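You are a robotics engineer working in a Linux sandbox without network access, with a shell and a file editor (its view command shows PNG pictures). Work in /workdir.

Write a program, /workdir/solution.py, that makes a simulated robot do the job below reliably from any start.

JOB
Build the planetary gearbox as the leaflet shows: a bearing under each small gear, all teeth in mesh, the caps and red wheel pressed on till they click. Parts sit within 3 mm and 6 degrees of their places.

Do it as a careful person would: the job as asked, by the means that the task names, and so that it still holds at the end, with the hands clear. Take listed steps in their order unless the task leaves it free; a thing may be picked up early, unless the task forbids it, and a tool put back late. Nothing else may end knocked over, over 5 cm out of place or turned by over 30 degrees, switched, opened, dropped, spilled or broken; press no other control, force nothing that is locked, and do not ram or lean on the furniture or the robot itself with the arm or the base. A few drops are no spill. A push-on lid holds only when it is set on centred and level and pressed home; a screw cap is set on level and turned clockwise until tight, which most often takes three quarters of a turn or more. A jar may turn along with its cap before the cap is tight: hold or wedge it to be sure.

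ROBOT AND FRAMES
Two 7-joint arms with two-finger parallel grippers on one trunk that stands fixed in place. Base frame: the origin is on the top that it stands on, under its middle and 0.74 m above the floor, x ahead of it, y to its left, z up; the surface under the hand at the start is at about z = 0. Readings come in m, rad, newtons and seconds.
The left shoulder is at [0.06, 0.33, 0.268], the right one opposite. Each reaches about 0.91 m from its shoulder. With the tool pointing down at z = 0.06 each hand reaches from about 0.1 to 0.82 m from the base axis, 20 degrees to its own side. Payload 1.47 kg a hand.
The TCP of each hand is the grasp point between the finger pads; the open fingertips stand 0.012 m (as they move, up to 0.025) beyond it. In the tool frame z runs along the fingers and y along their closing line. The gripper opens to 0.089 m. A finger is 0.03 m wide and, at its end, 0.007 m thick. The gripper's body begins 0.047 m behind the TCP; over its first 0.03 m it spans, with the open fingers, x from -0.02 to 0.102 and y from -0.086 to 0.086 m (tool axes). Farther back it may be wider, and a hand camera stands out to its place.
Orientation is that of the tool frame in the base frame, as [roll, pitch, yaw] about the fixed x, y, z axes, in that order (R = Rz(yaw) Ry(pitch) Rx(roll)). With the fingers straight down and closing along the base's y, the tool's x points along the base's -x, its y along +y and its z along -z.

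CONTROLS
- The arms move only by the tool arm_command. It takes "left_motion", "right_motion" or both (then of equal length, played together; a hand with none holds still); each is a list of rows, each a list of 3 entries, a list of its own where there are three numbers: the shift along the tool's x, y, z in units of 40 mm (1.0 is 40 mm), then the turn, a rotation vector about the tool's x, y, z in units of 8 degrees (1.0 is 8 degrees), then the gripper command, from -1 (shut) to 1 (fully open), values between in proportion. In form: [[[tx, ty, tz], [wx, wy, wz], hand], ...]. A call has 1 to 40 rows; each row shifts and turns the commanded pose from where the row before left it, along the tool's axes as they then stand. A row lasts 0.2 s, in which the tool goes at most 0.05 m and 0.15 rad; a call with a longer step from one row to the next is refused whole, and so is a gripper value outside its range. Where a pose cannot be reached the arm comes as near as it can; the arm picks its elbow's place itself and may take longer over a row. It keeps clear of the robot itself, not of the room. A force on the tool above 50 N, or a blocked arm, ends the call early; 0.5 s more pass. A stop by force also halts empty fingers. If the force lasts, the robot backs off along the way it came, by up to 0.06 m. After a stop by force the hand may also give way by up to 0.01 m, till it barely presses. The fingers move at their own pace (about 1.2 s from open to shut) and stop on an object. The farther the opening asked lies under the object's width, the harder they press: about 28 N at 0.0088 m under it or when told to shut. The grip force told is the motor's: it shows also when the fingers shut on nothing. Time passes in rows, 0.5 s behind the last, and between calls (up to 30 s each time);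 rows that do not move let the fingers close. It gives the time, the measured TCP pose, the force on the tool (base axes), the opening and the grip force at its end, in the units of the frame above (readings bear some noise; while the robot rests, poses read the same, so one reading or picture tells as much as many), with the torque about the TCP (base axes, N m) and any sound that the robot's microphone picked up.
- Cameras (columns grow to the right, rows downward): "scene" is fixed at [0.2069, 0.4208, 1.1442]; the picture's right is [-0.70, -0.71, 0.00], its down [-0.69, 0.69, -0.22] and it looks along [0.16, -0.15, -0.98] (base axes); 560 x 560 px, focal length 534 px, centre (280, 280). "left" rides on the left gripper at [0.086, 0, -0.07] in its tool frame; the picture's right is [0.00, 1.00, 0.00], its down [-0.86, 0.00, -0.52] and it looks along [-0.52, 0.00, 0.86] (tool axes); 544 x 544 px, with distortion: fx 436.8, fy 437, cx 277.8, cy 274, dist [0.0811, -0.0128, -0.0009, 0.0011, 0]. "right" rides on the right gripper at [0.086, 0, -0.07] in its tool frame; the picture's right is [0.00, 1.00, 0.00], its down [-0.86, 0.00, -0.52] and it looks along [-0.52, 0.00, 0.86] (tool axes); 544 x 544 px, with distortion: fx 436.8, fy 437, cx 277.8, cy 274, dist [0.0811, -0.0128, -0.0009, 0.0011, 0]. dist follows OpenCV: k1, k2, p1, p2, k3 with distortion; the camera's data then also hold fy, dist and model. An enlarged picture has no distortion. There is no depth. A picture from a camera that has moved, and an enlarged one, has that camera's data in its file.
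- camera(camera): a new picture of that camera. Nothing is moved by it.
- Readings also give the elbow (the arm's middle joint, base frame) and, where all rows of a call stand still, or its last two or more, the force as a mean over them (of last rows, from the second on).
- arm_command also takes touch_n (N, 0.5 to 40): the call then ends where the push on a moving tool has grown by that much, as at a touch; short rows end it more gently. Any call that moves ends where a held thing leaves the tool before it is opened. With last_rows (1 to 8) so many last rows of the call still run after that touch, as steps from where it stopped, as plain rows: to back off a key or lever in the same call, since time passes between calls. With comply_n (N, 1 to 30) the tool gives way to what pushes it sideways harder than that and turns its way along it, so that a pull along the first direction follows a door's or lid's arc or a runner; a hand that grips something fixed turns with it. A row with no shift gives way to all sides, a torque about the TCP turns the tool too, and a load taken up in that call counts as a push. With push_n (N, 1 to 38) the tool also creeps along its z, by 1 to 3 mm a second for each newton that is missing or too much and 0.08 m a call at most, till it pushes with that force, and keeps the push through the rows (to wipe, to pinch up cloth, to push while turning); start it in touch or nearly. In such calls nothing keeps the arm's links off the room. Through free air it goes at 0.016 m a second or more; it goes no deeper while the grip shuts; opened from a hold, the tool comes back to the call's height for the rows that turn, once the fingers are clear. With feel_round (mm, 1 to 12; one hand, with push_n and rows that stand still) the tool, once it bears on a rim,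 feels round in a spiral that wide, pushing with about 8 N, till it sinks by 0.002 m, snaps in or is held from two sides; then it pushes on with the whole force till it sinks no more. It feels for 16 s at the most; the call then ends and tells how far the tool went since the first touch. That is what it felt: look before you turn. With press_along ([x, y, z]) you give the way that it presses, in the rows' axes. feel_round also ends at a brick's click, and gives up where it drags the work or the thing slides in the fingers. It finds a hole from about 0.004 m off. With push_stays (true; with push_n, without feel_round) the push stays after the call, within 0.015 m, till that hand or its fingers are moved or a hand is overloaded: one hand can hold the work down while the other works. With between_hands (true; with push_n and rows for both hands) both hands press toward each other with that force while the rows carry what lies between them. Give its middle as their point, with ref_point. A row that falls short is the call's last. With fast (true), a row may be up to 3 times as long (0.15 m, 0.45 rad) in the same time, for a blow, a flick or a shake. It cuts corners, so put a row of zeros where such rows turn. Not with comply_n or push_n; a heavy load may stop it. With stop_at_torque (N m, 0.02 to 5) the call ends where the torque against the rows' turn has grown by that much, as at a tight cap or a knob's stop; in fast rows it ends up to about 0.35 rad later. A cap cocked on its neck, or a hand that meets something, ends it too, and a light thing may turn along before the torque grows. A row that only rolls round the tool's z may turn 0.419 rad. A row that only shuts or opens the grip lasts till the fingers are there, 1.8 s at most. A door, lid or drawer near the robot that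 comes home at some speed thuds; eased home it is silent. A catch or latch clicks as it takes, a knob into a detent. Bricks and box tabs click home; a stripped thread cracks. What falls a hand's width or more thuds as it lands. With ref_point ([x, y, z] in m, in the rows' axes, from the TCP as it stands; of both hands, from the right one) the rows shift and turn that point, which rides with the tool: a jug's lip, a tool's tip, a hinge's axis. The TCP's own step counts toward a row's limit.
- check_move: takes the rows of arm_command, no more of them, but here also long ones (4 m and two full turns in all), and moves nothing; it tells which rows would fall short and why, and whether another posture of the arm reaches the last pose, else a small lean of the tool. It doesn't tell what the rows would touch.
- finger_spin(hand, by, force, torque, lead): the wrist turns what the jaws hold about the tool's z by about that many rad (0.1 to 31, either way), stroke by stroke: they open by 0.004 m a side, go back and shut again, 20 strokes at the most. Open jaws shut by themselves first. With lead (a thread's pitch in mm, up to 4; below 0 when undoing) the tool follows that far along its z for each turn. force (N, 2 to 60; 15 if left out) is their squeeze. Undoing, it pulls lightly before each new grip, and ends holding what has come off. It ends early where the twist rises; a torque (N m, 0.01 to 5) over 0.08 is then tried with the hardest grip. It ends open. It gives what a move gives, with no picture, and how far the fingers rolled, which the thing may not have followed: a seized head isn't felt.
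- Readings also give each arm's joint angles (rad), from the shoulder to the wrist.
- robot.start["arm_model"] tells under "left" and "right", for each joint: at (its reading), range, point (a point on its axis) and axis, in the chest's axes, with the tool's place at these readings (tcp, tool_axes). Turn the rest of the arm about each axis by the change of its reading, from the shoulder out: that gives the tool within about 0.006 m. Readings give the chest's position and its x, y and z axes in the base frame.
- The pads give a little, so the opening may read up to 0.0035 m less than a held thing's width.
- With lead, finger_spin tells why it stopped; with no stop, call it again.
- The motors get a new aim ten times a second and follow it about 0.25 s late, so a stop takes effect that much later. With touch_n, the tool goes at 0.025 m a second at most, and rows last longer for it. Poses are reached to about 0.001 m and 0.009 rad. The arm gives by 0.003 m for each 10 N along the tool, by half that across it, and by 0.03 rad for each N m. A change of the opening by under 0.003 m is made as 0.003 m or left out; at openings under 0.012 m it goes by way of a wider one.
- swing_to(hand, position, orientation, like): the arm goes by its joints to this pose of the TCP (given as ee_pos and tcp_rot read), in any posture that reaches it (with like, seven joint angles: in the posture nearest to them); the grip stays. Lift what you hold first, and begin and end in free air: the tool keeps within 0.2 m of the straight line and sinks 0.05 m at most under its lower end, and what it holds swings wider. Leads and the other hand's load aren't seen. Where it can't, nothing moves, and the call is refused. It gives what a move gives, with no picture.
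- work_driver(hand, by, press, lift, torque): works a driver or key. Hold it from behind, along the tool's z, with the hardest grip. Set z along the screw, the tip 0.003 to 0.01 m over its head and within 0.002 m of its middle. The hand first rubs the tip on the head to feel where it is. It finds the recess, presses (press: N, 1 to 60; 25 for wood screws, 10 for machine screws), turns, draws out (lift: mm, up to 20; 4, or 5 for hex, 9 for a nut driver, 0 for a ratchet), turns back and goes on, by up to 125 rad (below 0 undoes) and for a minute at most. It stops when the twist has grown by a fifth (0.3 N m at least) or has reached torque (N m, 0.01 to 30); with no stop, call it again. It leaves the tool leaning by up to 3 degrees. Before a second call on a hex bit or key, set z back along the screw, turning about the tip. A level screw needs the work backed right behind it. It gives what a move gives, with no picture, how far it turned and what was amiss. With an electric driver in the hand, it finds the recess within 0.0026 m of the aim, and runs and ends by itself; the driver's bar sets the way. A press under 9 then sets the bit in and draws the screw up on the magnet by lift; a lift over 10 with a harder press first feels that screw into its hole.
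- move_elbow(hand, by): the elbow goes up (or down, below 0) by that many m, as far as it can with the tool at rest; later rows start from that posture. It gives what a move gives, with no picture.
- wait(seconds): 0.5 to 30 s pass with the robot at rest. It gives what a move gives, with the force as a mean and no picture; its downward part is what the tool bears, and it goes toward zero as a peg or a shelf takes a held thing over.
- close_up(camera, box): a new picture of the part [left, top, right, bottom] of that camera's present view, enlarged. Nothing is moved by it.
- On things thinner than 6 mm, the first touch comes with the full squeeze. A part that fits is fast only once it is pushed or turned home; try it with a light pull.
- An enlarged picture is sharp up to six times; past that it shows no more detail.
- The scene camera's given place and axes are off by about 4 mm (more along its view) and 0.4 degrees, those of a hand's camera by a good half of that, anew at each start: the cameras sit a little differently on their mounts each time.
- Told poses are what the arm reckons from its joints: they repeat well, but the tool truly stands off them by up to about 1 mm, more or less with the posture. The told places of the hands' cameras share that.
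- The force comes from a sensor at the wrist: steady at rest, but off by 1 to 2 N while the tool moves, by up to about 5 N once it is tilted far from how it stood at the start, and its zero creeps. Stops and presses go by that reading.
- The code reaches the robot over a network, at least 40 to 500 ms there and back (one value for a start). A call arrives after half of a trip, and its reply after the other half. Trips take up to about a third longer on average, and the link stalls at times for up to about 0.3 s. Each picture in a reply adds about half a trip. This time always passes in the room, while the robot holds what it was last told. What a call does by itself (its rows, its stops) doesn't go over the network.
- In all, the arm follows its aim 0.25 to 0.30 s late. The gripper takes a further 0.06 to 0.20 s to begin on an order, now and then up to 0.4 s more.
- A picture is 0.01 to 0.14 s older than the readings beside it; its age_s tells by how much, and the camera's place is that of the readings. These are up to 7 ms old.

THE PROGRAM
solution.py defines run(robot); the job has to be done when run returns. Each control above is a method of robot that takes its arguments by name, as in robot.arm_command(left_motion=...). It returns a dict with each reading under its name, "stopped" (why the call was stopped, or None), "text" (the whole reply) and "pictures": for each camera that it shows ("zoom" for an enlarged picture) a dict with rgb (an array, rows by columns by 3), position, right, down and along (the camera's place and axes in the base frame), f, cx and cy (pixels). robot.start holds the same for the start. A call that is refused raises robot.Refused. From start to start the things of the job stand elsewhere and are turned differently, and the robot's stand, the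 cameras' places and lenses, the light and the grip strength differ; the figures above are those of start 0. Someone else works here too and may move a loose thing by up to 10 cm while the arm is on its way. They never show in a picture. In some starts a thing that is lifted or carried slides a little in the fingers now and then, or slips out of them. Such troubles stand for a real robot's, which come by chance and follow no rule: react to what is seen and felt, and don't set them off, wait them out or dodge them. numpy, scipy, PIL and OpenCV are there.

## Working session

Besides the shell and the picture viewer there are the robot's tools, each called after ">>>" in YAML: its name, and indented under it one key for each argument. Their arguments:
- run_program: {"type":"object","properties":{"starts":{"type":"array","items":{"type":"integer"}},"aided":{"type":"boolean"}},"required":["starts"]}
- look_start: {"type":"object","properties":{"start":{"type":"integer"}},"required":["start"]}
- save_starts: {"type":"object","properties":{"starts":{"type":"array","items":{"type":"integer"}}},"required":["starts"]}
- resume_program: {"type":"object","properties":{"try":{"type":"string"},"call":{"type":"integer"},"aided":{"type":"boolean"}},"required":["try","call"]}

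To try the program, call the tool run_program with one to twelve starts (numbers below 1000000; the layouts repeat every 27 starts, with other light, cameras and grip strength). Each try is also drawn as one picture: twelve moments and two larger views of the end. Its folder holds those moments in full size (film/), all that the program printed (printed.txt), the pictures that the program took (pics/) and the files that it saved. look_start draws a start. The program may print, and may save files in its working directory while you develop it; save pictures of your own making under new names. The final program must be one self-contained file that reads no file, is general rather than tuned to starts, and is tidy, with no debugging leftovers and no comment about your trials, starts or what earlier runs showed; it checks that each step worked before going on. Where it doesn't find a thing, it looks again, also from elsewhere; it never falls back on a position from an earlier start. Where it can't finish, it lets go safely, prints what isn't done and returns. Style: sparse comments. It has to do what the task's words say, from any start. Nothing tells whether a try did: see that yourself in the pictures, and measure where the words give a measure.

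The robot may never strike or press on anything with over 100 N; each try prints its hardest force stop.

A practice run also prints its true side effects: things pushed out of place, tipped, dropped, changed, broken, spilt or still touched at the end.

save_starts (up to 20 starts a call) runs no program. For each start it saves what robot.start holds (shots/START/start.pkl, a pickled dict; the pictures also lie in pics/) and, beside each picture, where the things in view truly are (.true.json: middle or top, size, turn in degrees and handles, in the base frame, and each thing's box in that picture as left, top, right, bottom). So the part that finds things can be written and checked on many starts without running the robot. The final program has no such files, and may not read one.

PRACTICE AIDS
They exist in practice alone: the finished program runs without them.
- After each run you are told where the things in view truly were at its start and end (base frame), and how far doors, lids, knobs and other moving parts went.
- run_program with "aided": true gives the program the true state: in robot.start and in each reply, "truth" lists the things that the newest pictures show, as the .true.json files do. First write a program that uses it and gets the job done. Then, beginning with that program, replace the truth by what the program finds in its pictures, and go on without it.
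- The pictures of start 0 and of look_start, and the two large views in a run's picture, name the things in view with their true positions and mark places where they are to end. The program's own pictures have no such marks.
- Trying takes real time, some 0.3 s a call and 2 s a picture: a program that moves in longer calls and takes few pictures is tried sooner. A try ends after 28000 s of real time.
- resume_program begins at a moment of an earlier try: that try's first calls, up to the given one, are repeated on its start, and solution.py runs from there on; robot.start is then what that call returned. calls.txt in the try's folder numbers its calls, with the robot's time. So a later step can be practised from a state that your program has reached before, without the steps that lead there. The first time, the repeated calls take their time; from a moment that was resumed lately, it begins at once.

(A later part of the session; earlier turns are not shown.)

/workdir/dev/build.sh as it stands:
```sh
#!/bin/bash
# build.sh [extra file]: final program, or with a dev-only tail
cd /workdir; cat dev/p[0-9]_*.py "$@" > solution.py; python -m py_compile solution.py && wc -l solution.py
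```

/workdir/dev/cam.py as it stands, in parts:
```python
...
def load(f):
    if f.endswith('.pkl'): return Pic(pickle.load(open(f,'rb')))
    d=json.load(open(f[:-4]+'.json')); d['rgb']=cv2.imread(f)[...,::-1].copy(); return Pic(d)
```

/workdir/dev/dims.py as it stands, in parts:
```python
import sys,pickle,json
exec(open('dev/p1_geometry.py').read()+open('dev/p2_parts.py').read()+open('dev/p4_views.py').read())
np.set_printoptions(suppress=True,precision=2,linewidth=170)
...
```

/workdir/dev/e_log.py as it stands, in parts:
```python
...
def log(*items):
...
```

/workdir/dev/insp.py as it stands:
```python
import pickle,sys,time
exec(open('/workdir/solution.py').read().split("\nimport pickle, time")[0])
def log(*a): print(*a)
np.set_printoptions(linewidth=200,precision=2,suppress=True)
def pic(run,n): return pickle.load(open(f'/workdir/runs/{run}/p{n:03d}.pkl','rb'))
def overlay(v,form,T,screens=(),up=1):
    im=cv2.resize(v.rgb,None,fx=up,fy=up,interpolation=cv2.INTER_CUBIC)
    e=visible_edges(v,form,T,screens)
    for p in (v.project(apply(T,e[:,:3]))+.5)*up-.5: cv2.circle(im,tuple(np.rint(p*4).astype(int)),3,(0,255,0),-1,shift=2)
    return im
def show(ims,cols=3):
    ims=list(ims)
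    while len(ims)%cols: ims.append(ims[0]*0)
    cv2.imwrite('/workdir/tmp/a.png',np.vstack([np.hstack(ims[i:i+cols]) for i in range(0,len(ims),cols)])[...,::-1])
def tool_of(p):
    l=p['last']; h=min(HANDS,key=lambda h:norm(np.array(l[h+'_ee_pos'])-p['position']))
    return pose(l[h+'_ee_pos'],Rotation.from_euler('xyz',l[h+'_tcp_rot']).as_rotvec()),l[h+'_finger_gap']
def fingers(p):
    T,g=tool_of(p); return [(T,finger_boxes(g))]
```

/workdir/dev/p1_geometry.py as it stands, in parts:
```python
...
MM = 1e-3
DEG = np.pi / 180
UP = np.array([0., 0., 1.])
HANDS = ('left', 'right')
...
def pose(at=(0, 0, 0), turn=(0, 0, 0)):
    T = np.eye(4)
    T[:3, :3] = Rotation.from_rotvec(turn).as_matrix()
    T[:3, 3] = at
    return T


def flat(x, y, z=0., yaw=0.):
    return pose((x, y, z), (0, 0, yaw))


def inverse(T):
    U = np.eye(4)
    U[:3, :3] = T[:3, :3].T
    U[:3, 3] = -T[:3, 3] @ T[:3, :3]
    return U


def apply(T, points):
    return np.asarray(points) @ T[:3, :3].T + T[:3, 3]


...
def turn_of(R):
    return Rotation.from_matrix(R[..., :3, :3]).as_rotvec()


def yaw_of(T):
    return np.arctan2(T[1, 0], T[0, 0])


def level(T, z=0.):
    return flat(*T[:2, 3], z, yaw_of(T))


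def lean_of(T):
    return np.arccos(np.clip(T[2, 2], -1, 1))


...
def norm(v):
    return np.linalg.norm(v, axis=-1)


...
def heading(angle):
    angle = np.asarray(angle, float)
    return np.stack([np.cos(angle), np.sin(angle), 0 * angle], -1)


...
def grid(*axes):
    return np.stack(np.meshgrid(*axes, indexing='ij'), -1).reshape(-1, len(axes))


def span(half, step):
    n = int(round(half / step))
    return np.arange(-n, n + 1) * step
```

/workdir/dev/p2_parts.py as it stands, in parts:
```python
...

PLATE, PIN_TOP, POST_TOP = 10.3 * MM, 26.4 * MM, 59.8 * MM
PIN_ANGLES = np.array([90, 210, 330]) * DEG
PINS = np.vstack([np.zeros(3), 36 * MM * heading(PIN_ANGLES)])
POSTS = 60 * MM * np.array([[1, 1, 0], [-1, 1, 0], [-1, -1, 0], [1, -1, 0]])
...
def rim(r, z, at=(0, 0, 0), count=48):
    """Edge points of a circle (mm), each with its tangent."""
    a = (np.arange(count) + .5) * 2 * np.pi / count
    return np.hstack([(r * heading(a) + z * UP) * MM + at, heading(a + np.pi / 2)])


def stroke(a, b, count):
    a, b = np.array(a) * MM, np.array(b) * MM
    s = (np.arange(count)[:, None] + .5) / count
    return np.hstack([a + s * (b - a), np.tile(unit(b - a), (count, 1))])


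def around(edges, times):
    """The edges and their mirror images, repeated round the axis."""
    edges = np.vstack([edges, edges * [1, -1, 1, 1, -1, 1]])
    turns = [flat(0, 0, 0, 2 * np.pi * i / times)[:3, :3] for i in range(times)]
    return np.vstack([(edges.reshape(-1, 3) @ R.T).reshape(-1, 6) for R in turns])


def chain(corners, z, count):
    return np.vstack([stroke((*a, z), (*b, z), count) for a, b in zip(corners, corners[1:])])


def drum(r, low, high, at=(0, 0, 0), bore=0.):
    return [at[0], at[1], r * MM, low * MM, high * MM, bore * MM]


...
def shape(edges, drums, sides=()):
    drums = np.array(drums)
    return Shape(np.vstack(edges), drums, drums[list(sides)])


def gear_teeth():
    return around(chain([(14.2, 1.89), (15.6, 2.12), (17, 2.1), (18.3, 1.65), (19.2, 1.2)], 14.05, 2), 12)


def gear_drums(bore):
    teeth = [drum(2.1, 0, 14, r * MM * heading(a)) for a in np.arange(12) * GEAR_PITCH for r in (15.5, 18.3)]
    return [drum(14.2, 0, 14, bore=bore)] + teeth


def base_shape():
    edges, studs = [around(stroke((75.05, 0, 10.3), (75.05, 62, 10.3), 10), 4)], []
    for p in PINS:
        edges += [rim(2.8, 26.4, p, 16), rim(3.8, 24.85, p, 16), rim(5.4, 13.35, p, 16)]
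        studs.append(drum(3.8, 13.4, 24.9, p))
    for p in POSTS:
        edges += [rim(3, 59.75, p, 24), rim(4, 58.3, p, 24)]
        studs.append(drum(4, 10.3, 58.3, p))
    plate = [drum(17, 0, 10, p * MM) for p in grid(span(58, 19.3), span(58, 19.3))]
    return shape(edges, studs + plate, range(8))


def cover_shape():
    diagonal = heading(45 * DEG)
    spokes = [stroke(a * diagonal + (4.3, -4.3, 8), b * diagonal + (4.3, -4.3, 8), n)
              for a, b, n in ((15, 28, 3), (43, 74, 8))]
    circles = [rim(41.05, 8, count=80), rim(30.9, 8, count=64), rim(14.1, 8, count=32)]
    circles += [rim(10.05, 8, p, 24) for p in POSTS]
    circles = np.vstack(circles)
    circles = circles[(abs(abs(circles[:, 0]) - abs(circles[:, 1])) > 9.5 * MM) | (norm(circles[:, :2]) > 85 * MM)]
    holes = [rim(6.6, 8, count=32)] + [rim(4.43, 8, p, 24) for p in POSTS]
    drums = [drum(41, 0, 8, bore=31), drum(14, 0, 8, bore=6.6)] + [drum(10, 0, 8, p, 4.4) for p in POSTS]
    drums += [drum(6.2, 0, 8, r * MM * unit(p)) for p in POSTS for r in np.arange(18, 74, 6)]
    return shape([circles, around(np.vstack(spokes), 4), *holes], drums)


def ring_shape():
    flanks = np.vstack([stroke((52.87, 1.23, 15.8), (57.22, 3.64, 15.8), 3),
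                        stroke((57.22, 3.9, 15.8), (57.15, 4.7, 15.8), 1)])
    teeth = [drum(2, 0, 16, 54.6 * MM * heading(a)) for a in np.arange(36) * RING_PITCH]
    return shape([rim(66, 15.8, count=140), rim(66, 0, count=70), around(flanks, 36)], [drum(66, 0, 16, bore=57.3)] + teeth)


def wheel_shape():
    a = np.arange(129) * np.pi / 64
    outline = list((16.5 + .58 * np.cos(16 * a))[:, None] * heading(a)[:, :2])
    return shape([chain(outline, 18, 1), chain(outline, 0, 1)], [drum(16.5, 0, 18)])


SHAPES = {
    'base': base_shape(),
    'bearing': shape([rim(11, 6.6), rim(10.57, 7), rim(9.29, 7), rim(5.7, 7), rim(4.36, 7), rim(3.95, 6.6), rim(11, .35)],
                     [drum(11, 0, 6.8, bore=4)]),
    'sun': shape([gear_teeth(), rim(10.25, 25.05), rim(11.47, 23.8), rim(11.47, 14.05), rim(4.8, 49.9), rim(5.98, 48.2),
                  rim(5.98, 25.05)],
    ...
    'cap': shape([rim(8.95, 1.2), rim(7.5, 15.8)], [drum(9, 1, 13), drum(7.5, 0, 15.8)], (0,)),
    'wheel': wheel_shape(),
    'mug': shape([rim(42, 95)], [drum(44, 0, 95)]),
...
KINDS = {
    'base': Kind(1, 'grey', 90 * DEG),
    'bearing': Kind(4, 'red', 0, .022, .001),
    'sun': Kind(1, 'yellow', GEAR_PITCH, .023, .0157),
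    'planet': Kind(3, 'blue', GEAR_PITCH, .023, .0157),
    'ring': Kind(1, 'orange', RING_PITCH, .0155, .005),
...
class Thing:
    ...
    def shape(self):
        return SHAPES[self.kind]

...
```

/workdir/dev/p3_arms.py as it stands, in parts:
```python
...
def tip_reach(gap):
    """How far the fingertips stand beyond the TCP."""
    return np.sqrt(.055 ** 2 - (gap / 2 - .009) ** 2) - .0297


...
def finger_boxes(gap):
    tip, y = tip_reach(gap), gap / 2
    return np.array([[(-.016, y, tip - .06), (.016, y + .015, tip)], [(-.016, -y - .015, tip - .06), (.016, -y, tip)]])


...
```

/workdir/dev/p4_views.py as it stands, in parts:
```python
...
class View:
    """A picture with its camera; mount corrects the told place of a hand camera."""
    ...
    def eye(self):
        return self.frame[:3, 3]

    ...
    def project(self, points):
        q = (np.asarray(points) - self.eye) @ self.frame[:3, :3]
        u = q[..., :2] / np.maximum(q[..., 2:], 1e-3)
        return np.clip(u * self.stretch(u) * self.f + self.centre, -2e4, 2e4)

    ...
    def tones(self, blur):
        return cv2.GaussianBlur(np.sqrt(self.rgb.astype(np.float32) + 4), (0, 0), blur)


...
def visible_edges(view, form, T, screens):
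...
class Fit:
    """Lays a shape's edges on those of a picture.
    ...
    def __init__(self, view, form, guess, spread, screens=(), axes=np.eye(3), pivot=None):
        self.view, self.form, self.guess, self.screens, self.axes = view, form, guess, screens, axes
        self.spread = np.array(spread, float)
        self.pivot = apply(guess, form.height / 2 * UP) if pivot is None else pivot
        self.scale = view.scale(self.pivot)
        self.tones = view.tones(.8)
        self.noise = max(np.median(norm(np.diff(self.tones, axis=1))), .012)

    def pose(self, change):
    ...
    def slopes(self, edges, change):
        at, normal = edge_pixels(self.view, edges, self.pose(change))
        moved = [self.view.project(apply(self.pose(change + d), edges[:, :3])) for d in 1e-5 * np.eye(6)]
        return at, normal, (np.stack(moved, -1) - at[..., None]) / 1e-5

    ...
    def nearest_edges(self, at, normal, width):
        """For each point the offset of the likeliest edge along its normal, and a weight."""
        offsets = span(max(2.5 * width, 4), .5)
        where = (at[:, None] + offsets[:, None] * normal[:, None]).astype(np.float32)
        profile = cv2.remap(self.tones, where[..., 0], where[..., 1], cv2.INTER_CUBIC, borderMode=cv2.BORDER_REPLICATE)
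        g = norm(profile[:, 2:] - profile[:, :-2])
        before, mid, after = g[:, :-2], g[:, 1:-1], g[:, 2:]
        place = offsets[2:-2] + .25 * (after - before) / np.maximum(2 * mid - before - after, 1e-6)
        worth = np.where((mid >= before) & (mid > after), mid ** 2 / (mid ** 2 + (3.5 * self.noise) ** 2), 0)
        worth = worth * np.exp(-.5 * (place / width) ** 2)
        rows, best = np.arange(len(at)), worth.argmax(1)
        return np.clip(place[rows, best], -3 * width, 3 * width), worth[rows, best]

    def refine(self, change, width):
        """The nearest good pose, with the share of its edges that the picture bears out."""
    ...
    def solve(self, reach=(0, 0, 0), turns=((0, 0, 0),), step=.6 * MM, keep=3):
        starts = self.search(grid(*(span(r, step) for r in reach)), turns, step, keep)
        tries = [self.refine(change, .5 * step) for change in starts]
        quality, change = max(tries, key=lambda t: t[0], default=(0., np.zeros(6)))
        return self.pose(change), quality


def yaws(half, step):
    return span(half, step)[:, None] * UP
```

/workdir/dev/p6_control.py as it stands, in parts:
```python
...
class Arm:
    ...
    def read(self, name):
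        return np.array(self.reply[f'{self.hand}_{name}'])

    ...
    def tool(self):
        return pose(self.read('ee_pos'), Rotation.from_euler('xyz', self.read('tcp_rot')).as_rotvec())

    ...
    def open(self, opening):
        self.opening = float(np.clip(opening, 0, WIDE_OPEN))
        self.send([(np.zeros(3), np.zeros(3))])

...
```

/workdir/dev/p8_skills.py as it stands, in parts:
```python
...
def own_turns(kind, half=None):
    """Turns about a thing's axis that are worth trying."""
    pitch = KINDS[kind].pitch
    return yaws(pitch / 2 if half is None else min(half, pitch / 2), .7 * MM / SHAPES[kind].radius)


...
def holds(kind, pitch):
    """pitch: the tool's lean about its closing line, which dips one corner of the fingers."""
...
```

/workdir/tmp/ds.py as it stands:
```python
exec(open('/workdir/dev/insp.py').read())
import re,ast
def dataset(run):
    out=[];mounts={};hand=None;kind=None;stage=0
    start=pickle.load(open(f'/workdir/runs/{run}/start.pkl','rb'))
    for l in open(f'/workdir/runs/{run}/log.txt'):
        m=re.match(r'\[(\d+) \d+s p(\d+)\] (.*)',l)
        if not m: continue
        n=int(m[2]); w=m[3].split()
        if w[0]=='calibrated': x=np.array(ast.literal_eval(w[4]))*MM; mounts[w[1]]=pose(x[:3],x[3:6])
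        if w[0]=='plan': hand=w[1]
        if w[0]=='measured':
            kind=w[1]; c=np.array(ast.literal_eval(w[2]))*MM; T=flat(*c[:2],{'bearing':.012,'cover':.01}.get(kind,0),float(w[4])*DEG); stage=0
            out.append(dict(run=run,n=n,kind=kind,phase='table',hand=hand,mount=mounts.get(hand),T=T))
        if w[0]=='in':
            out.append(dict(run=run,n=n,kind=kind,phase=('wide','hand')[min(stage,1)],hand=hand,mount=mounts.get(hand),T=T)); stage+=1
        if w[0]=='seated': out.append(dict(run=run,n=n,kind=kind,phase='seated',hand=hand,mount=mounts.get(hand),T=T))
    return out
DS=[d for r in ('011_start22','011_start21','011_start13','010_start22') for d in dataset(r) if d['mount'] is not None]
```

View /workdir/tmp/a.png

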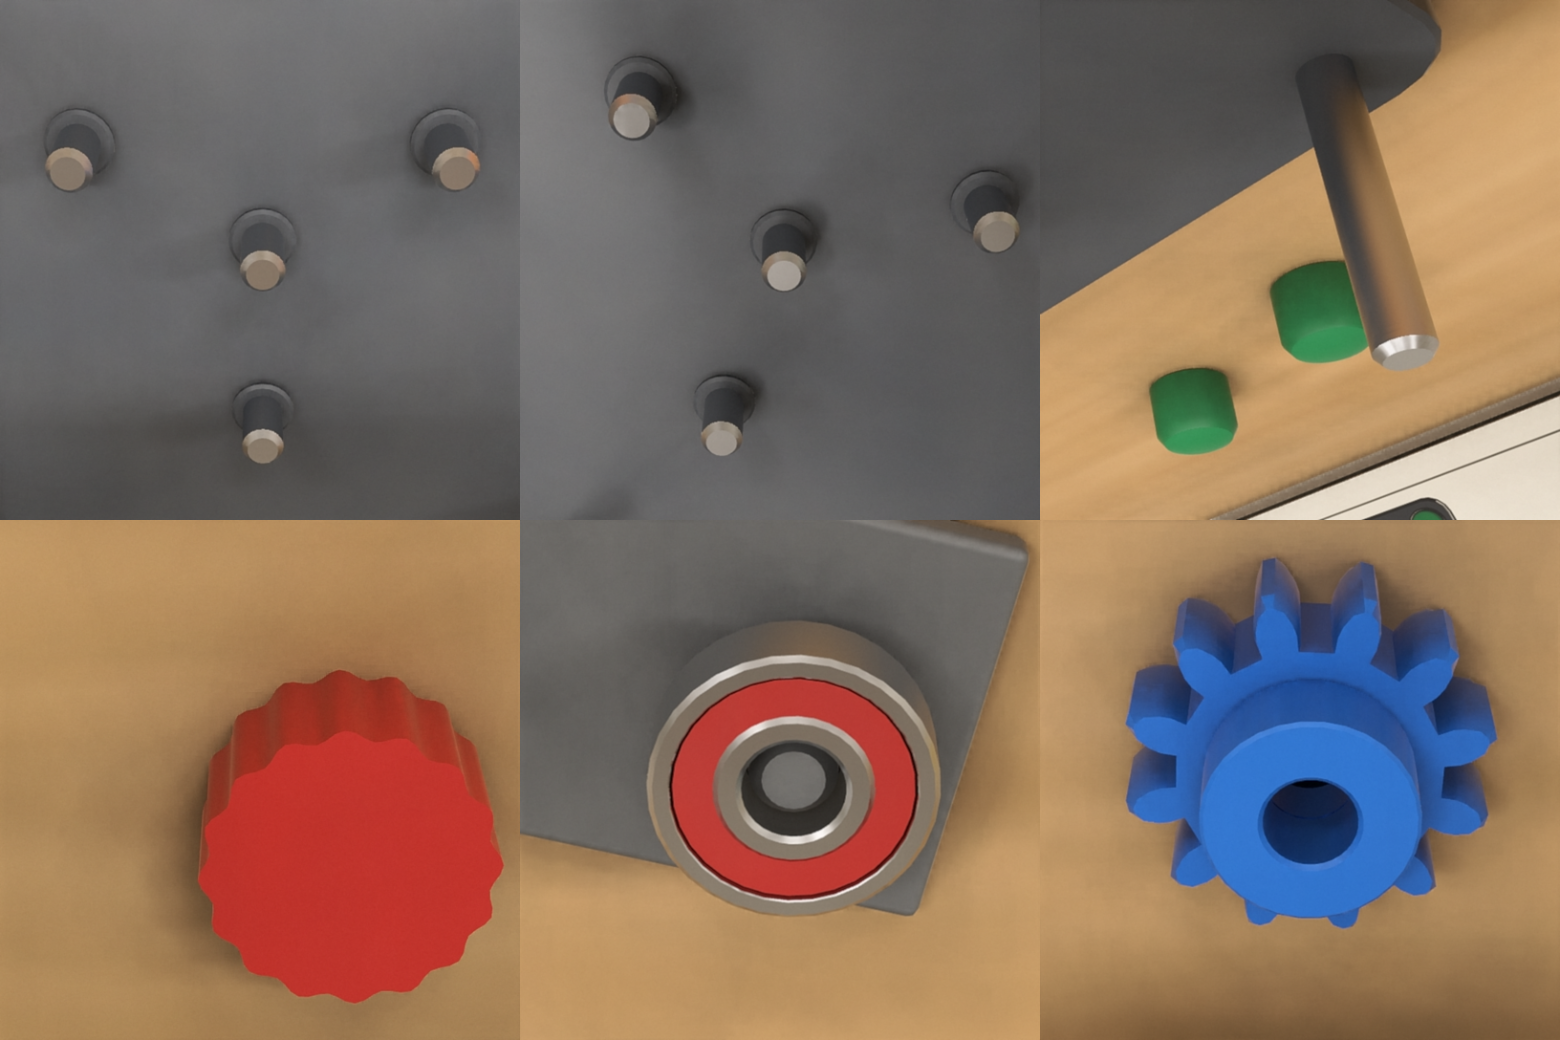

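```bash
cd /workdir && python - <<'E'
import re
s=open('dev/p4_views.py').read()
s=s.replace("""        self.tones = view.tones(.8)
""","""        self.tones = view.tones(.8)
        self.light = cv2.GaussianBlur((view.rgb.astype(np.float32) / 255) ** 2.2, (0, 0), .8)
""")
old=s[s.index("        profile = cv2.remap(self.tones"):s.index("        worth = worth * np.exp")]
new='''        profiles = (cv2.remap(image, where[..., 0], where[..., 1], cv2.INTER_CUBIC, borderMode=cv2.BORDER_REPLICATE)
                    for image in (self.light, self.tones))
        rise, contrast = (norm(p[:, 2:] - p[:, :-2]) for p in profiles)
        before, mid, after, contrast = rise[:, :-2], rise[:, 1:-1], rise[:, 2:], contrast[:, 1:-1] ** 2
        place = offsets[2:-2] + .25 * (after - before) / np.maximum(2 * mid - before - after, 1e-9)
        worth = np.where((mid >= before) & (mid > after), contrast / (contrast + (3.5 * self.noise) ** 2), 0)
'''
s=s.replace(old,new)
s=s.replace('"""For each point the offset of the likeliest edge along its normal, and a weight."""','"""For each point the offset of the likeliest edge along its normal, and a weight. Blur shifts no edge in linear light."""')
open('dev/p4_views.py','w').write(s)
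E
dev/build.sh dev/e_log.py
cat > tmp/t2.py <<'E'
exec(open('/workdir/dev/insp.py').read())
import re,ast
CAL={}
for run in ('011_start22','011_start21','011_start13'):
    cur=[]
    for l in open(f'/workdir/runs/{run}/log.txt'):
        m=re.match(r'\[(\d+) \d+s p(\d+)\] (.*)',l)
        if not m: continue
        n=int(m[2]); w=m[3].split()
        if w[0]=='base' and len(w)==4: yaw=float(w[2])*DEG
        if w[0]=='calib': cur.append((n,np.array(ast.literal_eval(w[1]))*MM))
        if w[0]=='calibrated': CAL[run,w[1]]=(yaw,cur); cur=[]
if __name__=='__main__':
  for (run,hand),(yaw,cur) in CAL.items():
    print(run,hand)
    for n,c in cur:
        p=pic(run,n); v=View(p)
        T,q=Fit(v,SHAPES['base'],flat(*c,yaw),(.01,.01,.01,.01,.01,.05),fingers(p)).solve((.002,.002,.002),yaws(.03,.015),1.5*MM,3)
        print('  ',n,T[:3,3]/MM,turn_of(T@flat(0,0,0,-yaw))/MM,round(q,2),[ (t['centre'],t['yaw']) for t in p['truth'] if 'base' in t['name']], np.array(p['last'][hand+'_joint angles']), p.get('age_s'))
E
python tmp/t2.py
```

```text
1609 solution.py
011_start22 right
   11 [295.56  50.25   7.86] [ 3.77 -0.51  0.  ] 0.85 [([0.293, 0.053, 0.03], 94.0)] [ 0.86  0.04  0.15  2.25 -0.01  0.85  2.85] 0.034
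   12 [298.07  54.47   7.98] [3.15 1.9  0.35] 0.9 [([0.293, 0.053, 0.03], 94.0)] [ 0.82  0.04  0.2   2.26 -0.01  0.84  1.54] 0.024
   13 [294.42  58.34   7.5 ] [-0.21 -0.29  0.65] 0.87 [([0.293, 0.053, 0.03], 94.0)] [ 0.77  0.04  0.24  2.25 -0.02  0.84  0.24] 0.048
   14 [289.97  55.74   7.56] [ 1.78 -3.32  1.13] 0.84 [([0.293, 0.053, 0.03], 94.0)] [ 0.73  0.04  0.29  2.25 -0.02  0.85 -1.07] 0.025
011_start22 left
   15 [291.15  54.92   2.67] [ 2.23  2.68 -3.59] 0.82 [([0.293, 0.053, 0.03], 94.0)] [ 0.85 -0.24  0.02  2.56  0.01  0.82 -2.81] 0.045
   16 [291.48  52.68   2.96] [ 0.28  2.15 -3.2 ] 0.84 [([0.293, 0.053, 0.03], 94.0)] [ 0.84 -0.24  0.03  2.56  0.01  0.82 -1.49] 0.055
   17 [293.65  52.51   3.25] [ 1.07 -0.64 -3.86] 0.87 [([0.293, 0.053, 0.03], 94.0)] [ 0.83 -0.24  0.04  2.56  0.01  0.82 -0.18] 0.056
   18 [294.46  54.72   3.07] [ 3.37 -1.27 -3.83] 0.88 [([0.293, 0.053, 0.03], 94.0)] [ 0.83 -0.24  0.04  2.56  0.01  0.83  1.13] 0.029
011_start21 left
   5 [379.07 185.29  -3.03] [-0.39 -0.82  0.12] 0.79 [([0.378, 0.188, 0.03], -135.0)] [ 0.39 -0.28  0.04  2.6   0.02  0.83  2.77] 0.1
   6 [377.89 186.26  -3.31] [-1.63 -2.02  0.22] 0.77 [([0.378, 0.188, 0.03], -135.0)] [ 0.42 -0.28  0.    2.59  0.    0.83  1.47] 0.11
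   7 [378.13 187.68  -3.09] [-2.91 -0.65 -0.14] 0.78 [([0.378, 0.188, 0.03], -135.0)] [ 0.43 -0.28 -0.    2.6  -0.    0.82  0.17] 0.111
   8 [379.56 187.97  -3.24] [0.21 1.49 0.28] 0.79 [([0.378, 0.188, 0.03], -135.0)] [ 0.43 -0.28 -0.01  2.6   0.    0.82 -1.15] 0.095
011_start21 right
   9 [380.02 187.07   1.06] [-0.23  1.94  3.69] 0.78 [([0.378, 0.188, 0.03], -135.0)] [ 1.01  0.54  0.    1.55 -0.    1.05 -2.65] 0.098
   10 [379.72 185.     0.89] [0.46 0.31 3.59] 0.8 [([0.378, 0.188, 0.03], -135.0)] [ 1.    0.54  0.02  1.55 -0.01  1.05 -1.33] 0.114
   11 [378.03 185.27   1.02] [ 0.71 -1.75  3.82] 0.77 [([0.378, 0.188, 0.03], -135.0)] [ 1.03  0.54 -0.02  1.55  0.01  1.05 -0.04] 0.095
   12 [377.11 186.85   0.98] [-0.36 -1.89  3.82] 0.79 [([0.378, 0.188, 0.03], -135.0)] [ 1.03  0.54 -0.01  1.56  0.01  1.04  1.28] 0.115
011_start13 right
   13 [ 325.66 -103.14   -0.35] [ 2.01 -0.17 -0.15] 0.85 [([0.325, -0.104, 0.03], -149.0)] [ 0.67 -0.28  0.04  2.6   0.02  0.83  2.78] 0.042
   14 [ 323.74 -103.59   -0.52] [0.71 1.32 0.03] 0.82 [([0.325, -0.104, 0.03], -149.0)] [ 0.75 -0.29 -0.04  2.6  -0.01  0.83  1.5 ] 0.037
   15 [ 323.69 -105.56   -0.57] [-0.16  0.74 -0.05] 0.9 [([0.325, -0.104, 0.03], -149.0)] [ 0.74 -0.28 -0.04  2.6  -0.01  0.83  0.2 ] 0.028
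   16 [ 325.44 -106.02   -0.5 ] [-0.34  0.58  0.09] 0.86 [([0.325, -0.104, 0.03], -149.0)] [ 0.74 -0.29 -0.03  2.6  -0.01  0.83 -1.11] 0.043
011_start13 left
   17 [ 322.33 -102.26    4.92] [ 1.51 -0.3   0.6 ] 0.82 [([0.325, -0.104, 0.03], -149.0)] [ 1.05  0.23 -0.03  2.01  0.01  0.9  -2.65] 0.027
   18 [ 323.11 -106.85    4.9 ] [ 1.19 -0.69  0.56] 0.82 [([0.325, -0.104, 0.03], -149.0)] [ 1.    0.23  0.02  2.02 -0.01  0.9  -1.33] 0.021
   19 [ 328.08 -107.17    4.9 ] [ 1.94 -0.41  0.52] 0.81 [([0.325, -0.104, 0.03], -149.0)] [ 1.03  0.23 -0.01  2.02  0.    0.9  -0.03] 0.022
   20 [ 329.66 -102.52    5.02] [2.05 0.36 0.5 ] 0.88 [([0.325, -0.104, 0.03], -149.0)] [ 1.06  0.23 -0.04  2.02  0.01  0.9   1.28] 0.02
```

```bash
cd /workdir && cat > dev/dims2.py <<'E'
import sys
__name__='x'
exec(open('/workdir/tmp/ds.py').read()); exec(open('/workdir/tmp/t2.py').read().split("import re,ast")[1])
def gear(d): return around(chain([(14.2,d['ta']),(15.6,d['tb']),(17,d['tc']),(18.3,d['td']),(19.2,d['te'])],d['zt'],2),12)
def M(kind,d):
    if kind=='base':
        e=[around(stroke((75,0,d['zp']),(75,62,d['zp']),14),4),around(stroke((d['h'],0,12),(d['h'],62,12),7),4)]
        for p in PINS/36*d['R']: e+=[rim(d['pt'],d['pz'],p,20),rim(d['pr'],d['pc'],p,20),rim(d['sr'],d['sz'],p,20)]
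        for p in POSTS: e+=[rim(d['qt'],60,p,20),rim(d['qr'],d['qc'],p,20)]
        return shape(e,[drum(d['pr'],13,d['pc'],p) for p in PINS/36*d['R']]+[drum(d['qr'],12,d['qc'],p) for p in POSTS],range(8))
    if kind=='bearing': return shape([rim(d['r'],d['zc']),rim(d['a'],7),rim(d['b'],7),rim(d['c'],7),rim(d['d'],7),rim(d['e'],d['ze']),rim(d['r'],d['z0'])],[drum(d['r'],.3,d['zc'],bore=4)])
    if kind=='planet': return shape([gear(d),rim(d['a'],25),rim(d['b'],d['zb']),rim(d['b'],d['zt']),rim(d['c'],25),rim(d['d'],d['zd'])],[drum(d['b'],d['zt'],d['zb'],bore=5)]+gear_drums(4.9),[0])
    if kind=='sun': return shape([gear(d),rim(d['a'],d['za']),rim(d['b'],d['zb']),rim(d['b'],d['zt']),rim(d['c'],50),rim(d['d'],d['zd']),rim(d['d'],d['za'])],[drum(d['b'],d['zt'],d['zb']),drum(d['d'],d['za'],d['zd'])]+gear_drums(0),[0,1])
    if kind=='spacer': return shape([rim(d['rt'],29),rim(d['r'],d['z']),rim(d['r'],d['z0']),rim(d['a'],29),rim(d['b'],d['zb'])],[drum(d['r'],d['z0'],d['z'],bore=4.4)],[0])
    if kind=='cap': return shape([rim(d['r'],d['zr']),rim(d['r'],d['z0']),rim(d['a'],16)],[drum(d['r'],d['z0'],d['zr']),drum(d['a'],d['zr'],16)],[0])
    if kind=='wheel':
        a=np.arange(16*8+1)*np.pi/64; c=(d['r']+d['a']*np.cos(16*a))[:,None]*heading(a)[:,:2]
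        return shape([chain(list(c),d['z'],1),chain(list(c),d['z0'],1)],[drum(d['r']-.2,0,d['z'])])
G=dict(ta=1.89,tb=2.12,tc=2.1,td=1.65,te=1.2,zt=14.05)
D=dict(base=dict(h=73.5,zp=10.4,R=36.,pt=2.8,pz=26.5,pr=3.8,pc=25.,sr=5.4,sz=13.5,qt=3.,qr=4.,qc=58.5),
 bearing=dict(r=11.,zc=6.6,a=10.57,b=9.29,c=5.7,d=4.36,e=3.95,ze=6.6,z0=.35),planet=dict(G,a=11.06,b=11.49,zb=24.55,c=5.44,d=4.9,zd=24.5),
 sun=dict(G,a=10.25,za=25.05,b=11.47,zb=23.8,c=4.8,d=5.98,zd=48.3),
 spacer=dict(r=8.,rt=7.6,z=28.6,z0=.4,a=5.4,b=4.37,zb=28.3),cap=dict(r=9.,zr=13.,a=7.5,z0=1.),wheel=dict(r=16.5,a=.58,z=18.,z0=0.))
def fitdims(kind,obs):
    d=dict(D[kind]); d0=dict(d); keys=list(d)
    fits=[Fit(v,M(kind,d),T,sp,sc) for v,T,sp,sc in obs]
    ch=[f.refine(np.zeros(6),.5*MM)[1] for f in fits]
    for it,wmm in enumerate(np.geomspace(.35,.05,9)):
        n=len(keys); N=n+6*len(fits); H=np.zeros((N,N)); b=np.zeros(N); form=M(kind,d); q=[]
        alt=[M(kind,{**d,k:d[k]+.001}) for k in keys]
        for i,f in enumerate(fits):
            T=f.pose(ch[i]); f.form=form; E=visible_edges(f.view,form,T,f.screens); w=max(1.3,wmm*MM*f.scale)
            at,nr,sl=f.slopes(E,ch[i]); off,wt=f.nearest_edges(at,nr,w); J=np.zeros((len(E),N)); J[:,n+6*i:n+6*i+6]=np.einsum('pij,pi->pj',sl,nr)
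            for j,a in enumerate(alt):
                E2=visible_edges(f.view,a,T,[]); k=norm(E[:,None,:3]-E2[None,:,:3]).argmin(1); dd=((f.view.project(apply(T,E2[k,:3]))-at)*nr).sum(1)/.001; J[:,j]=np.where(abs(dd)<40,dd,0)
            H+=(J.T*wt)@J/w**2; b+=(J.T*wt)@off/w**2; s=slice(n+6*i,n+6*i+6); H[s,s]+=np.diag(f.spread**-2.); b[s]-=ch[i]/f.spread**2; q.append(wt.mean())
        H[:n,:n]+=np.eye(n)/1.; b[:n]-=np.array([d[k]-d0[k] for k in keys])
        st=np.linalg.solve(H,b)
        for j,k in enumerate(keys): d[k]+=st[j]
        ch=[c+st[n+6*i:n+6*i+6] for i,c in enumerate(ch)]
    print(kind,{k:round(float(v),2) for k,v in d.items()},'q',np.array(q))
    print('  z',np.array([c[2] for c in ch])/MM)
    return d,[f.pose(c) for f,c in zip(fits,ch)]
E
cat > tmp/t3.py <<'E'
exec(open('/workdir/dev/dims2.py').read())
obs=[]
for (run,hand),(yaw,cur) in CAL.items():
    for n,c in cur:
        p=pic(run,n); obs.append((View(p),flat(*c,yaw),(.01,.01,.01,.002,.002,.05),fingers(p)))
d,Ts=fitdims('base',obs)
print(np.array([turn_of(T@inverse(level(T,T[2,3]))) for T in Ts]).std(0)/MM)
obs=[]
for n in 'pins0 pins1 pins2 pins3 post0 base0 base1 base2'.split():
    v=View(pickle.load(open(f'runs/004_start16/{n}.pkl','rb')))
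    T,q=Fit(v,SHAPES['base'],flat(.307,.04,0,-90*DEG),(.01,.01,.002,.002,.002,.05)).solve((.004,.004,0),yaws(.02,.01))
    obs.append((v,T,(.01,.01,.002,.002,.002,.05),()))
fitdims('base',obs)
E
time python tmp/t3.py
```

```text
base {'h': 74.14, 'zp': 10.92, 'R': 36.04, 'pt': 2.76, 'pz': 26.8, 'pr': 3.5, 'pc': 24.79, 'sr': 5.83, 'sz': 14.91, 'qt': 2.99, 'qr': 3.98, 'qc': 58.55} q [0.86 0.89 0.87 0.86 0.84 0.87 0.88 0.88 0.81 0.79 0.8  0.81 0.8  0.82 0.8  0.81 0.87 0.84 0.88 0.88 0.85 0.84 0.83 0.88]
  z [-0.23 -0.26 -0.31 -0.29 -0.22 -0.24 -0.23 -0.31 -0.06 -0.06 -0.24 -0.24 -0.21 -0.08 -0.07 -0.3  -0.25 -0.2  -0.23 -0.22 -0.25 -0.14 -0.2  -0.28]
[1.08 1.13 0.  ]
base {'h': 74.01, 'zp': 11.01, 'R': 35.98, 'pt': 2.8, 'pz': 26.82, 'pr': 3.79, 'pc': 25.37, 'sr': 5.39, 'sz': 13.86, 'qt': 3.0, 'qr': 4.0, 'qc': 58.62} q [0.88 0.87 0.89 0.88 0.91 0.87 0.89 0.88]
  z [-0.34 -0.36 -0.34 -0.33  0.31 -0.3  -0.27 -0.29]
real	1m8.586s
user	1m24.810s
sys	0m8.950s
```

```bash
cd /workdir && python - <<'E'
s=open('dev/p2_parts.py').read()
s=s.replace("PLATE, PIN_TOP, POST_TOP = 10.3 * MM, 26.4 * MM, 59.8 * MM","PLATE, PIN_TOP, POST_TOP = 12 * MM, 26.8 * MM, 60 * MM")
old=s[s.index("def base_shape"):s.index("def cover_shape")]
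new='''def base_shape():
    edges, studs = [around(np.vstack([stroke((75, 0, 11), (75, 62, 11), 10), stroke((74, 0, 12), (74, 62, 12), 3)]), 4)], []
    for p in PINS:
        edges += [rim(2.8, 26.8, p, 16), rim(3.8, 25.4, p, 16), rim(5.4, 13.9, p, 16)]
        studs.append(drum(3.8, 14, 25.4, p))
    for p in POSTS:
        edges += [rim(3, 60, p, 24), rim(4, 58.6, p, 24)]
        studs.append(drum(4, 12, 58.6, p))
    plate = [drum(17, 0, 11, p * MM) for p in grid(span(58, 19.3), span(58, 19.3))]
    return shape(edges, studs + plate, range(8))


'''
s=s.replace(old,new); open('dev/p2_parts.py','w').write(s)
E
dev/build.sh dev/e_log.py
cat > tmp/t3.py <<'E'
exec(open('/workdir/dev/dims2.py').read())
MO={}
for (run,hand),(yaw,cur) in CAL.items():
    seen=[]
    for n,c in cur:
        p=pic(run,n); v=View(p)
        f=Fit(v,SHAPES['base'],flat(*c,yaw),(.01,.01,.01,.01,.01,.05),fingers(p)); T=f.pose(f.refine(np.zeros(6),.5*MM)[1])
        seen.append((v.told,inverse(v.frame)@T))
    P=flat(*np.mean([c[:2] for n,c in cur],0),0,yaw)
    def misfit(x):
        mount, true = pose(x[:3], x[3:6]), P @ pose(x[6:9], x[9:])
        errors = [inverse(true) @ told @ mount @ T for told, T in seen]
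        return np.r_[np.ravel([(E[:3, 3] / (.2 * MM), turn_of(E) / .002) for E in errors]),
                     x[:3] / (.0025, .0025, .005), x[3:6] / .004, (true[2, 3] - P[2, 3]) / (.5 * MM), x[9:] / (.004, .004, 1)]
    x=least_squares(misfit,np.zeros(12),x_scale=MM).x
    print(run,hand,x/MM,np.sqrt((misfit(x)**2).mean()).round(2))
    MO[run,hand]=pose(x[:3],x[3:6])
pickle.dump(MO,open('tmp/mounts.pkl','wb'))
E
python tmp/t3.py
cat > tmp/t4.py <<'E'
exec(open('/workdir/dev/dims2.py').read())
MO=pickle.load(open('tmp/mounts.pkl','rb'))
for kind in sys.argv[1:]:
    obs=[]
    for d in DS:
        if d['kind']==kind and d['phase']=='table' and (d['run'],d['hand']) in MO:
            v=View(pic(d['run'],d['n']),MO[d['run'],d['hand']]); sp=(.004,.004,.1*MM,.002,.002,.1 if KINDS[kind].pitch else 1e-6)
            T,q=Fit(v,SHAPES[kind],d['T'],sp).solve((.0012,.0012,0))
            obs.append((v,flat(*T[:2,3],d['T'][2,3],yaw_of(T)),sp,()))
    fitdims(kind,obs[:9])
E
(python tmp/t4.py spacer cap wheel bearing > tmp/o1 &  python tmp/t4.py planet sun > tmp/o2; wait); cat tmp/o1 tmp/o2
```

```text
1609 solution.py
011_start22 right [ 2.66 -0.58  8.1   1.39 -0.31 -0.84 -0.57  0.67  0.08 -1.37 -1.94  1.05] 0.54
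011_start22 left [ 0.01 -0.32  3.14 -2.42  0.3   0.18  0.36 -0.07  0.03  0.48 -1.95 -3.58] 0.4
011_start21 left [ 1.01  0.71 -3.49 -0.73 -1.13 -0.93 -0.14  0.2  -0.05  0.74 -0.57  0.37] 0.39
011_start21 right [ 0.17 -2.03 -0.3  -1.85 -0.3  -0.27 -0.2  -0.24  0.04  0.43  0.08  3.79] 0.37
011_start13 right [-0.06 -0.86 -1.46  0.11 -0.36 -0.21 -0.28  0.18  0.   -0.76  0.23 -0.04] 0.21
011_start13 left [ 0.19  0.94  5.98 -0.51  0.34  0.16 -0.47 -0.69  0.03 -1.41  0.84  0.58] 0.31
spacer {'r': 7.98, 'rt': 7.59, 'z': 28.53, 'z0': 0.28, 'a': 5.35, 'b': 4.34, 'zb': 27.93} q [0.94 0.96 0.95 0.95 0.94 0.85 0.88 0.87 0.88]
  z [ 0.01 -0.03  0.   -0.01 -0.07  0.06  0.03  0.04 -0.03]
cap {'r': 8.91, 'zr': 13.37, 'a': 7.43, 'z0': 1.92} q [0.83 0.84 0.8  0.83 0.81 0.81 0.83 0.83]
  z [-0.03  0.04 -0.05 -0.03 -0.02 -0.01  0.06  0.04]
wheel {'r': 16.41, 'a': 0.58, 'z': 17.9, 'z0': -0.02} q [0.94 0.9 ]
  z [-0.02  0.02]
bearing {'r': 10.98, 'zc': 6.59, 'a': 10.56, 'b': 9.42, 'c': 5.69, 'd': 4.36, 'e': 3.95, 'ze': 6.56, 'z0': 0.38} q [0.95 0.95 0.95 0.96 0.89 0.89 0.9  0.88 0.92]
  z [-0.    0.1   0.02 -0.1   0.04 -0.02 -0.03 -0.06  0.05]
planet {'ta': 1.86, 'tb': 2.1, 'tc': 2.08, 'td': 1.65, 'te': 1.22, 'zt': 13.89, 'a': 11.11, 'b': 11.47, 'zb': 24.45, 'c': 5.43, 'd': 4.95, 'zd': 24.34} q [0.92 0.92 0.94 0.85 0.85 0.84 0.84 0.88 0.94]
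  z [-0.04 -0.05  0.02  0.01 -0.01  0.06  0.05 -0.   -0.04]
sun {'ta': 1.87, 'tb': 2.1, 'tc': 2.09, 'td': 1.64, 'te': 1.2, 'zt': 13.97, 'a': 10.23, 'za': 24.98, 'b': 11.46, 'zb': 23.77, 'c': 4.81, 'd': 6.0, 'zd': 48.17} q [0.92 0.88 0.91]
  z [-0.01  0.    0.01]
```

```bash
cd /workdir && python - <<'E'
s=open('dev/p2_parts.py').read()
s=s.replace("[(14.2, 1.89), (15.6, 2.12), (17, 2.1), (18.3, 1.65), (19.2, 1.2)], 14.05, 2)","[(14.2, 1.87), (15.6, 2.1), (17, 2.08), (18.3, 1.65), (19.2, 1.21)], 13.95, 2)")
s=s.replace("(16.5 + .58 * np.cos(16 * a))","(16.42 + .58 * np.cos(16 * a))").replace("chain(outline, 18, 1)","chain(outline, 17.95, 1)")
old=s[s.index("    'bearing': shape("):s.index("    'wheel': wheel_shape")]
new='''    'bearing': shape([rim(10.98, 6.6), rim(10.56, 7), rim(9.42, 7), rim(5.69, 7), rim(4.36, 7), rim(3.95, 6.6), rim(10.98, .4)],
                     [drum(11, 0, 6.8, bore=4)]),
    'sun': shape([gear_teeth(), rim(10.23, 25), rim(11.47, 23.8), rim(11.47, 14), rim(4.8, 50), rim(6, 48.2), rim(6, 25)],
                 [drum(11.47, 14, 24), drum(6, 24, 48.4), drum(4.8, 48, 50)] + gear_drums(0), (0, 1)),
    'planet': shape([gear_teeth(), rim(11.1, 25), rim(11.47, 24.5), rim(11.47, 14), rim(5.43, 25), rim(4.95, 24.4)],
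                    [drum(11.47, 14, 24.8, bore=4.9)] + gear_drums(4.9), (0,)),
    'ring': ring_shape(),
    'spacer': shape([rim(7.59, 29), rim(7.98, 28.53), rim(7.98, .3), rim(5.35, 29), rim(4.34, 27.93)],
                    [drum(7.98, .3, 28.6, bore=4.4), drum(7.5, 0, 29, bore=5.4)], (0,)),
    'cover': cover_shape(),
    'cap': shape([rim(8.91, 1.92), rim(8.91, 13.37), rim(7.43, 16)], [drum(8.91, 1.9, 13.4), drum(7.4, 0, 16)], (0,)),
'''
s=s.replace(old,new); open('dev/p2_parts.py','w').write(s)
E
dev/build.sh dev/e_log.py
cat > tmp/t5.py <<'E'
exec(open('/workdir/dev/dims2.py').read())
MO=pickle.load(open('tmp/mounts.pkl','rb'))
import glob
SEAT={}
for run in ('011_start22','011_start21'):
    S={'left':[],'right':[]}
    for n in range(11,100,2):
        p=pic(run,n); T,g=tool_of(p); h=min(HANDS,key=lambda h:norm(np.array(p['last'][h+'_ee_pos'])-p['position']))
        S[h].append(inverse(T)@View(p).told)
    for h,s in S.items(): s=np.array(s); SEAT[run,h]=pose(s[:,:3,3].mean(0),Rotation.from_matrix(s[:,:3,:3]).mean().as_rotvec())
ims=[]
for d in DS:
    if d['phase'] in('wide','hand') and (d['run'],d['hand']) in SEAT and d['kind'] in sys.argv[1:]:
        kind=d['kind']; p=pic(d['run'],d['n']); v=View(p,MO[d['run'],d['hand']]); tool=v.told@inverse(SEAT[d['run'],d['hand']]); g=tool_of(p)[1]
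        L=inverse(holds(kind,0)[0].tool)
        if lean_of(tool@L)>.1: continue
        sc=[(tool,finger_boxes(g))]
        f=Fit(v,SHAPES[kind],tool@L,(.005,.7*MM,.005,.01,.05,.05 if KINDS[kind].pitch else 1e-6),sc,tool[:3,:3],apply(tool,(tip_reach(g)-.003)*UP))
        T,q=f.solve((.002,.6*MM,.002),own_turns(kind))
        print(d['run'],d['hand'][0],kind,d['n'],d['phase'],(inverse(tool)@T-L)[:3,3]/MM,turn_of(inverse(tool)@T@inverse(L))/DEG,round(q,2))
        if d['phase']=='hand': ims.append(cv2.resize(overlay(v,SHAPES[kind],T,sc),(520,520)))
show(ims[1:4]+ims[5:8])
E
python tmp/t5.py spacer cap
```

```text
1609 solution.py
011_start22 r spacer 73 wide [ 0.23  0.12 -0.18] [ 0.18  0.68 -0.  ] 0.86
011_start22 r spacer 74 hand [ 0.43  0.1  -0.35] [ 0.14  0.62 -0.  ] 0.82
011_start22 l spacer 80 wide [ 0.41 -0.55 -0.77] [ 0.2 -0.2  0. ] 0.78
011_start22 l spacer 81 hand [ 0.49 -0.46 -0.83] [-0.03 -0.21 -0.  ] 0.83
011_start22 l spacer 85 wide [ 0.08 -0.52 -0.2 ] [ 0.03 -0.16  0.  ] 0.85
011_start22 l spacer 86 hand [ 0.24 -0.42 -0.37] [-0.1  -0.25 -0.  ] 0.86
011_start22 r spacer 90 wide [-0.21 -0.01 -0.7 ] [ 0.46 -0.3   0.  ] 0.83
011_start22 r spacer 91 hand [-0.48  0.09 -0.41] [ 0.16 -0.17  0.  ] 0.88
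011_start22 r cap 102 wide [-0.38  0.13  0.73] [ 0.28 -0.74  0.  ] 0.83
011_start22 r cap 103 hand [0.02 0.18 0.47] [ 0.    0.15 -0.  ] 0.67
011_start22 r cap 107 wide [-0.19  0.26  0.67] [-0.15  1.73  0.  ] 0.8
011_start22 r cap 108 hand [-0.11  0.12  0.43] [ 0.2   0.31 -0.  ] 0.66
011_start22 r cap 112 wide [0.49 0.15 0.18] [ 0.18 -0.04  0.  ] 0.83
011_start22 r cap 113 hand [ 0.71  0.19 -0.09] [-0.02 -0.34  0.  ] 0.72
011_start22 r cap 117 wide [1.13 0.22 0.17] [-0.05 -0.38 -0.  ] 0.77
011_start22 r cap 118 hand [ 1.34  0.2  -0.03] [-0.12 -0.32 -0.  ] 0.68
011_start21 r spacer 71 wide [ 0.44  0.43 -0.91] [-0.4  -0.13 -0.  ] 0.81
011_start21 r spacer 72 hand [ 0.62  0.18 -1.01] [ 0.01 -0.08 -0.  ] 0.8
011_start21 r spacer 78 wide [ 0.43  0.03 -0.94] [0.55 0.11 0.  ] 0.8
011_start21 r spacer 79 hand [ 0.44  0.18 -0.96] [ 0.   -0.04  0.  ] 0.76
011_start21 r spacer 85 wide [ 0.27  0.16 -1.47] [ 0.33  0.13 -0.  ] 0.83
011_start21 r spacer 86 hand [ 0.2   0.19 -1.46] [ 0.03 -0.03 -0.  ] 0.84
011_start21 r spacer 92 wide [ 0.6   0.21 -0.63] [ 0.07  0.32 -0.  ] 0.8
011_start21 r spacer 93 hand [ 0.8   0.18 -0.89] [-0.01  0.01  0.  ] 0.85
011_start21 r cap 102 wide [ 0.89  0.26 -0.24] [-0.13  0.2   0.  ] 0.82
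011_start21 r cap 103 hand [ 1.14  0.18 -0.5 ] [-0.02  0.06  0.  ] 0.68
011_start21 r cap 107 wide [0.16 0.3  0.5 ] [-0.16 -1.7  -0.  ] 0.76
011_start21 r cap 108 hand [ 0.94  0.18 -0.03] [ 0.1 -0.2  0. ] 0.63
011_start21 l cap 112 wide [-0.04 -0.11  0.43] [-0.11  0.33  0.  ] 0.78
011_start21 l cap 113 hand [ 0.54 -0.1  -0.18] [ 0.14 -0.06  0.  ] 0.68
011_start21 r cap 117 wide [-0.88  0.35  0.23] [-0.36 -0.61 -0.  ] 0.73
011_start21 r cap 118 hand [-0.18  0.15 -0.29] [ 0.24  0.35 -0.  ] 0.62
```

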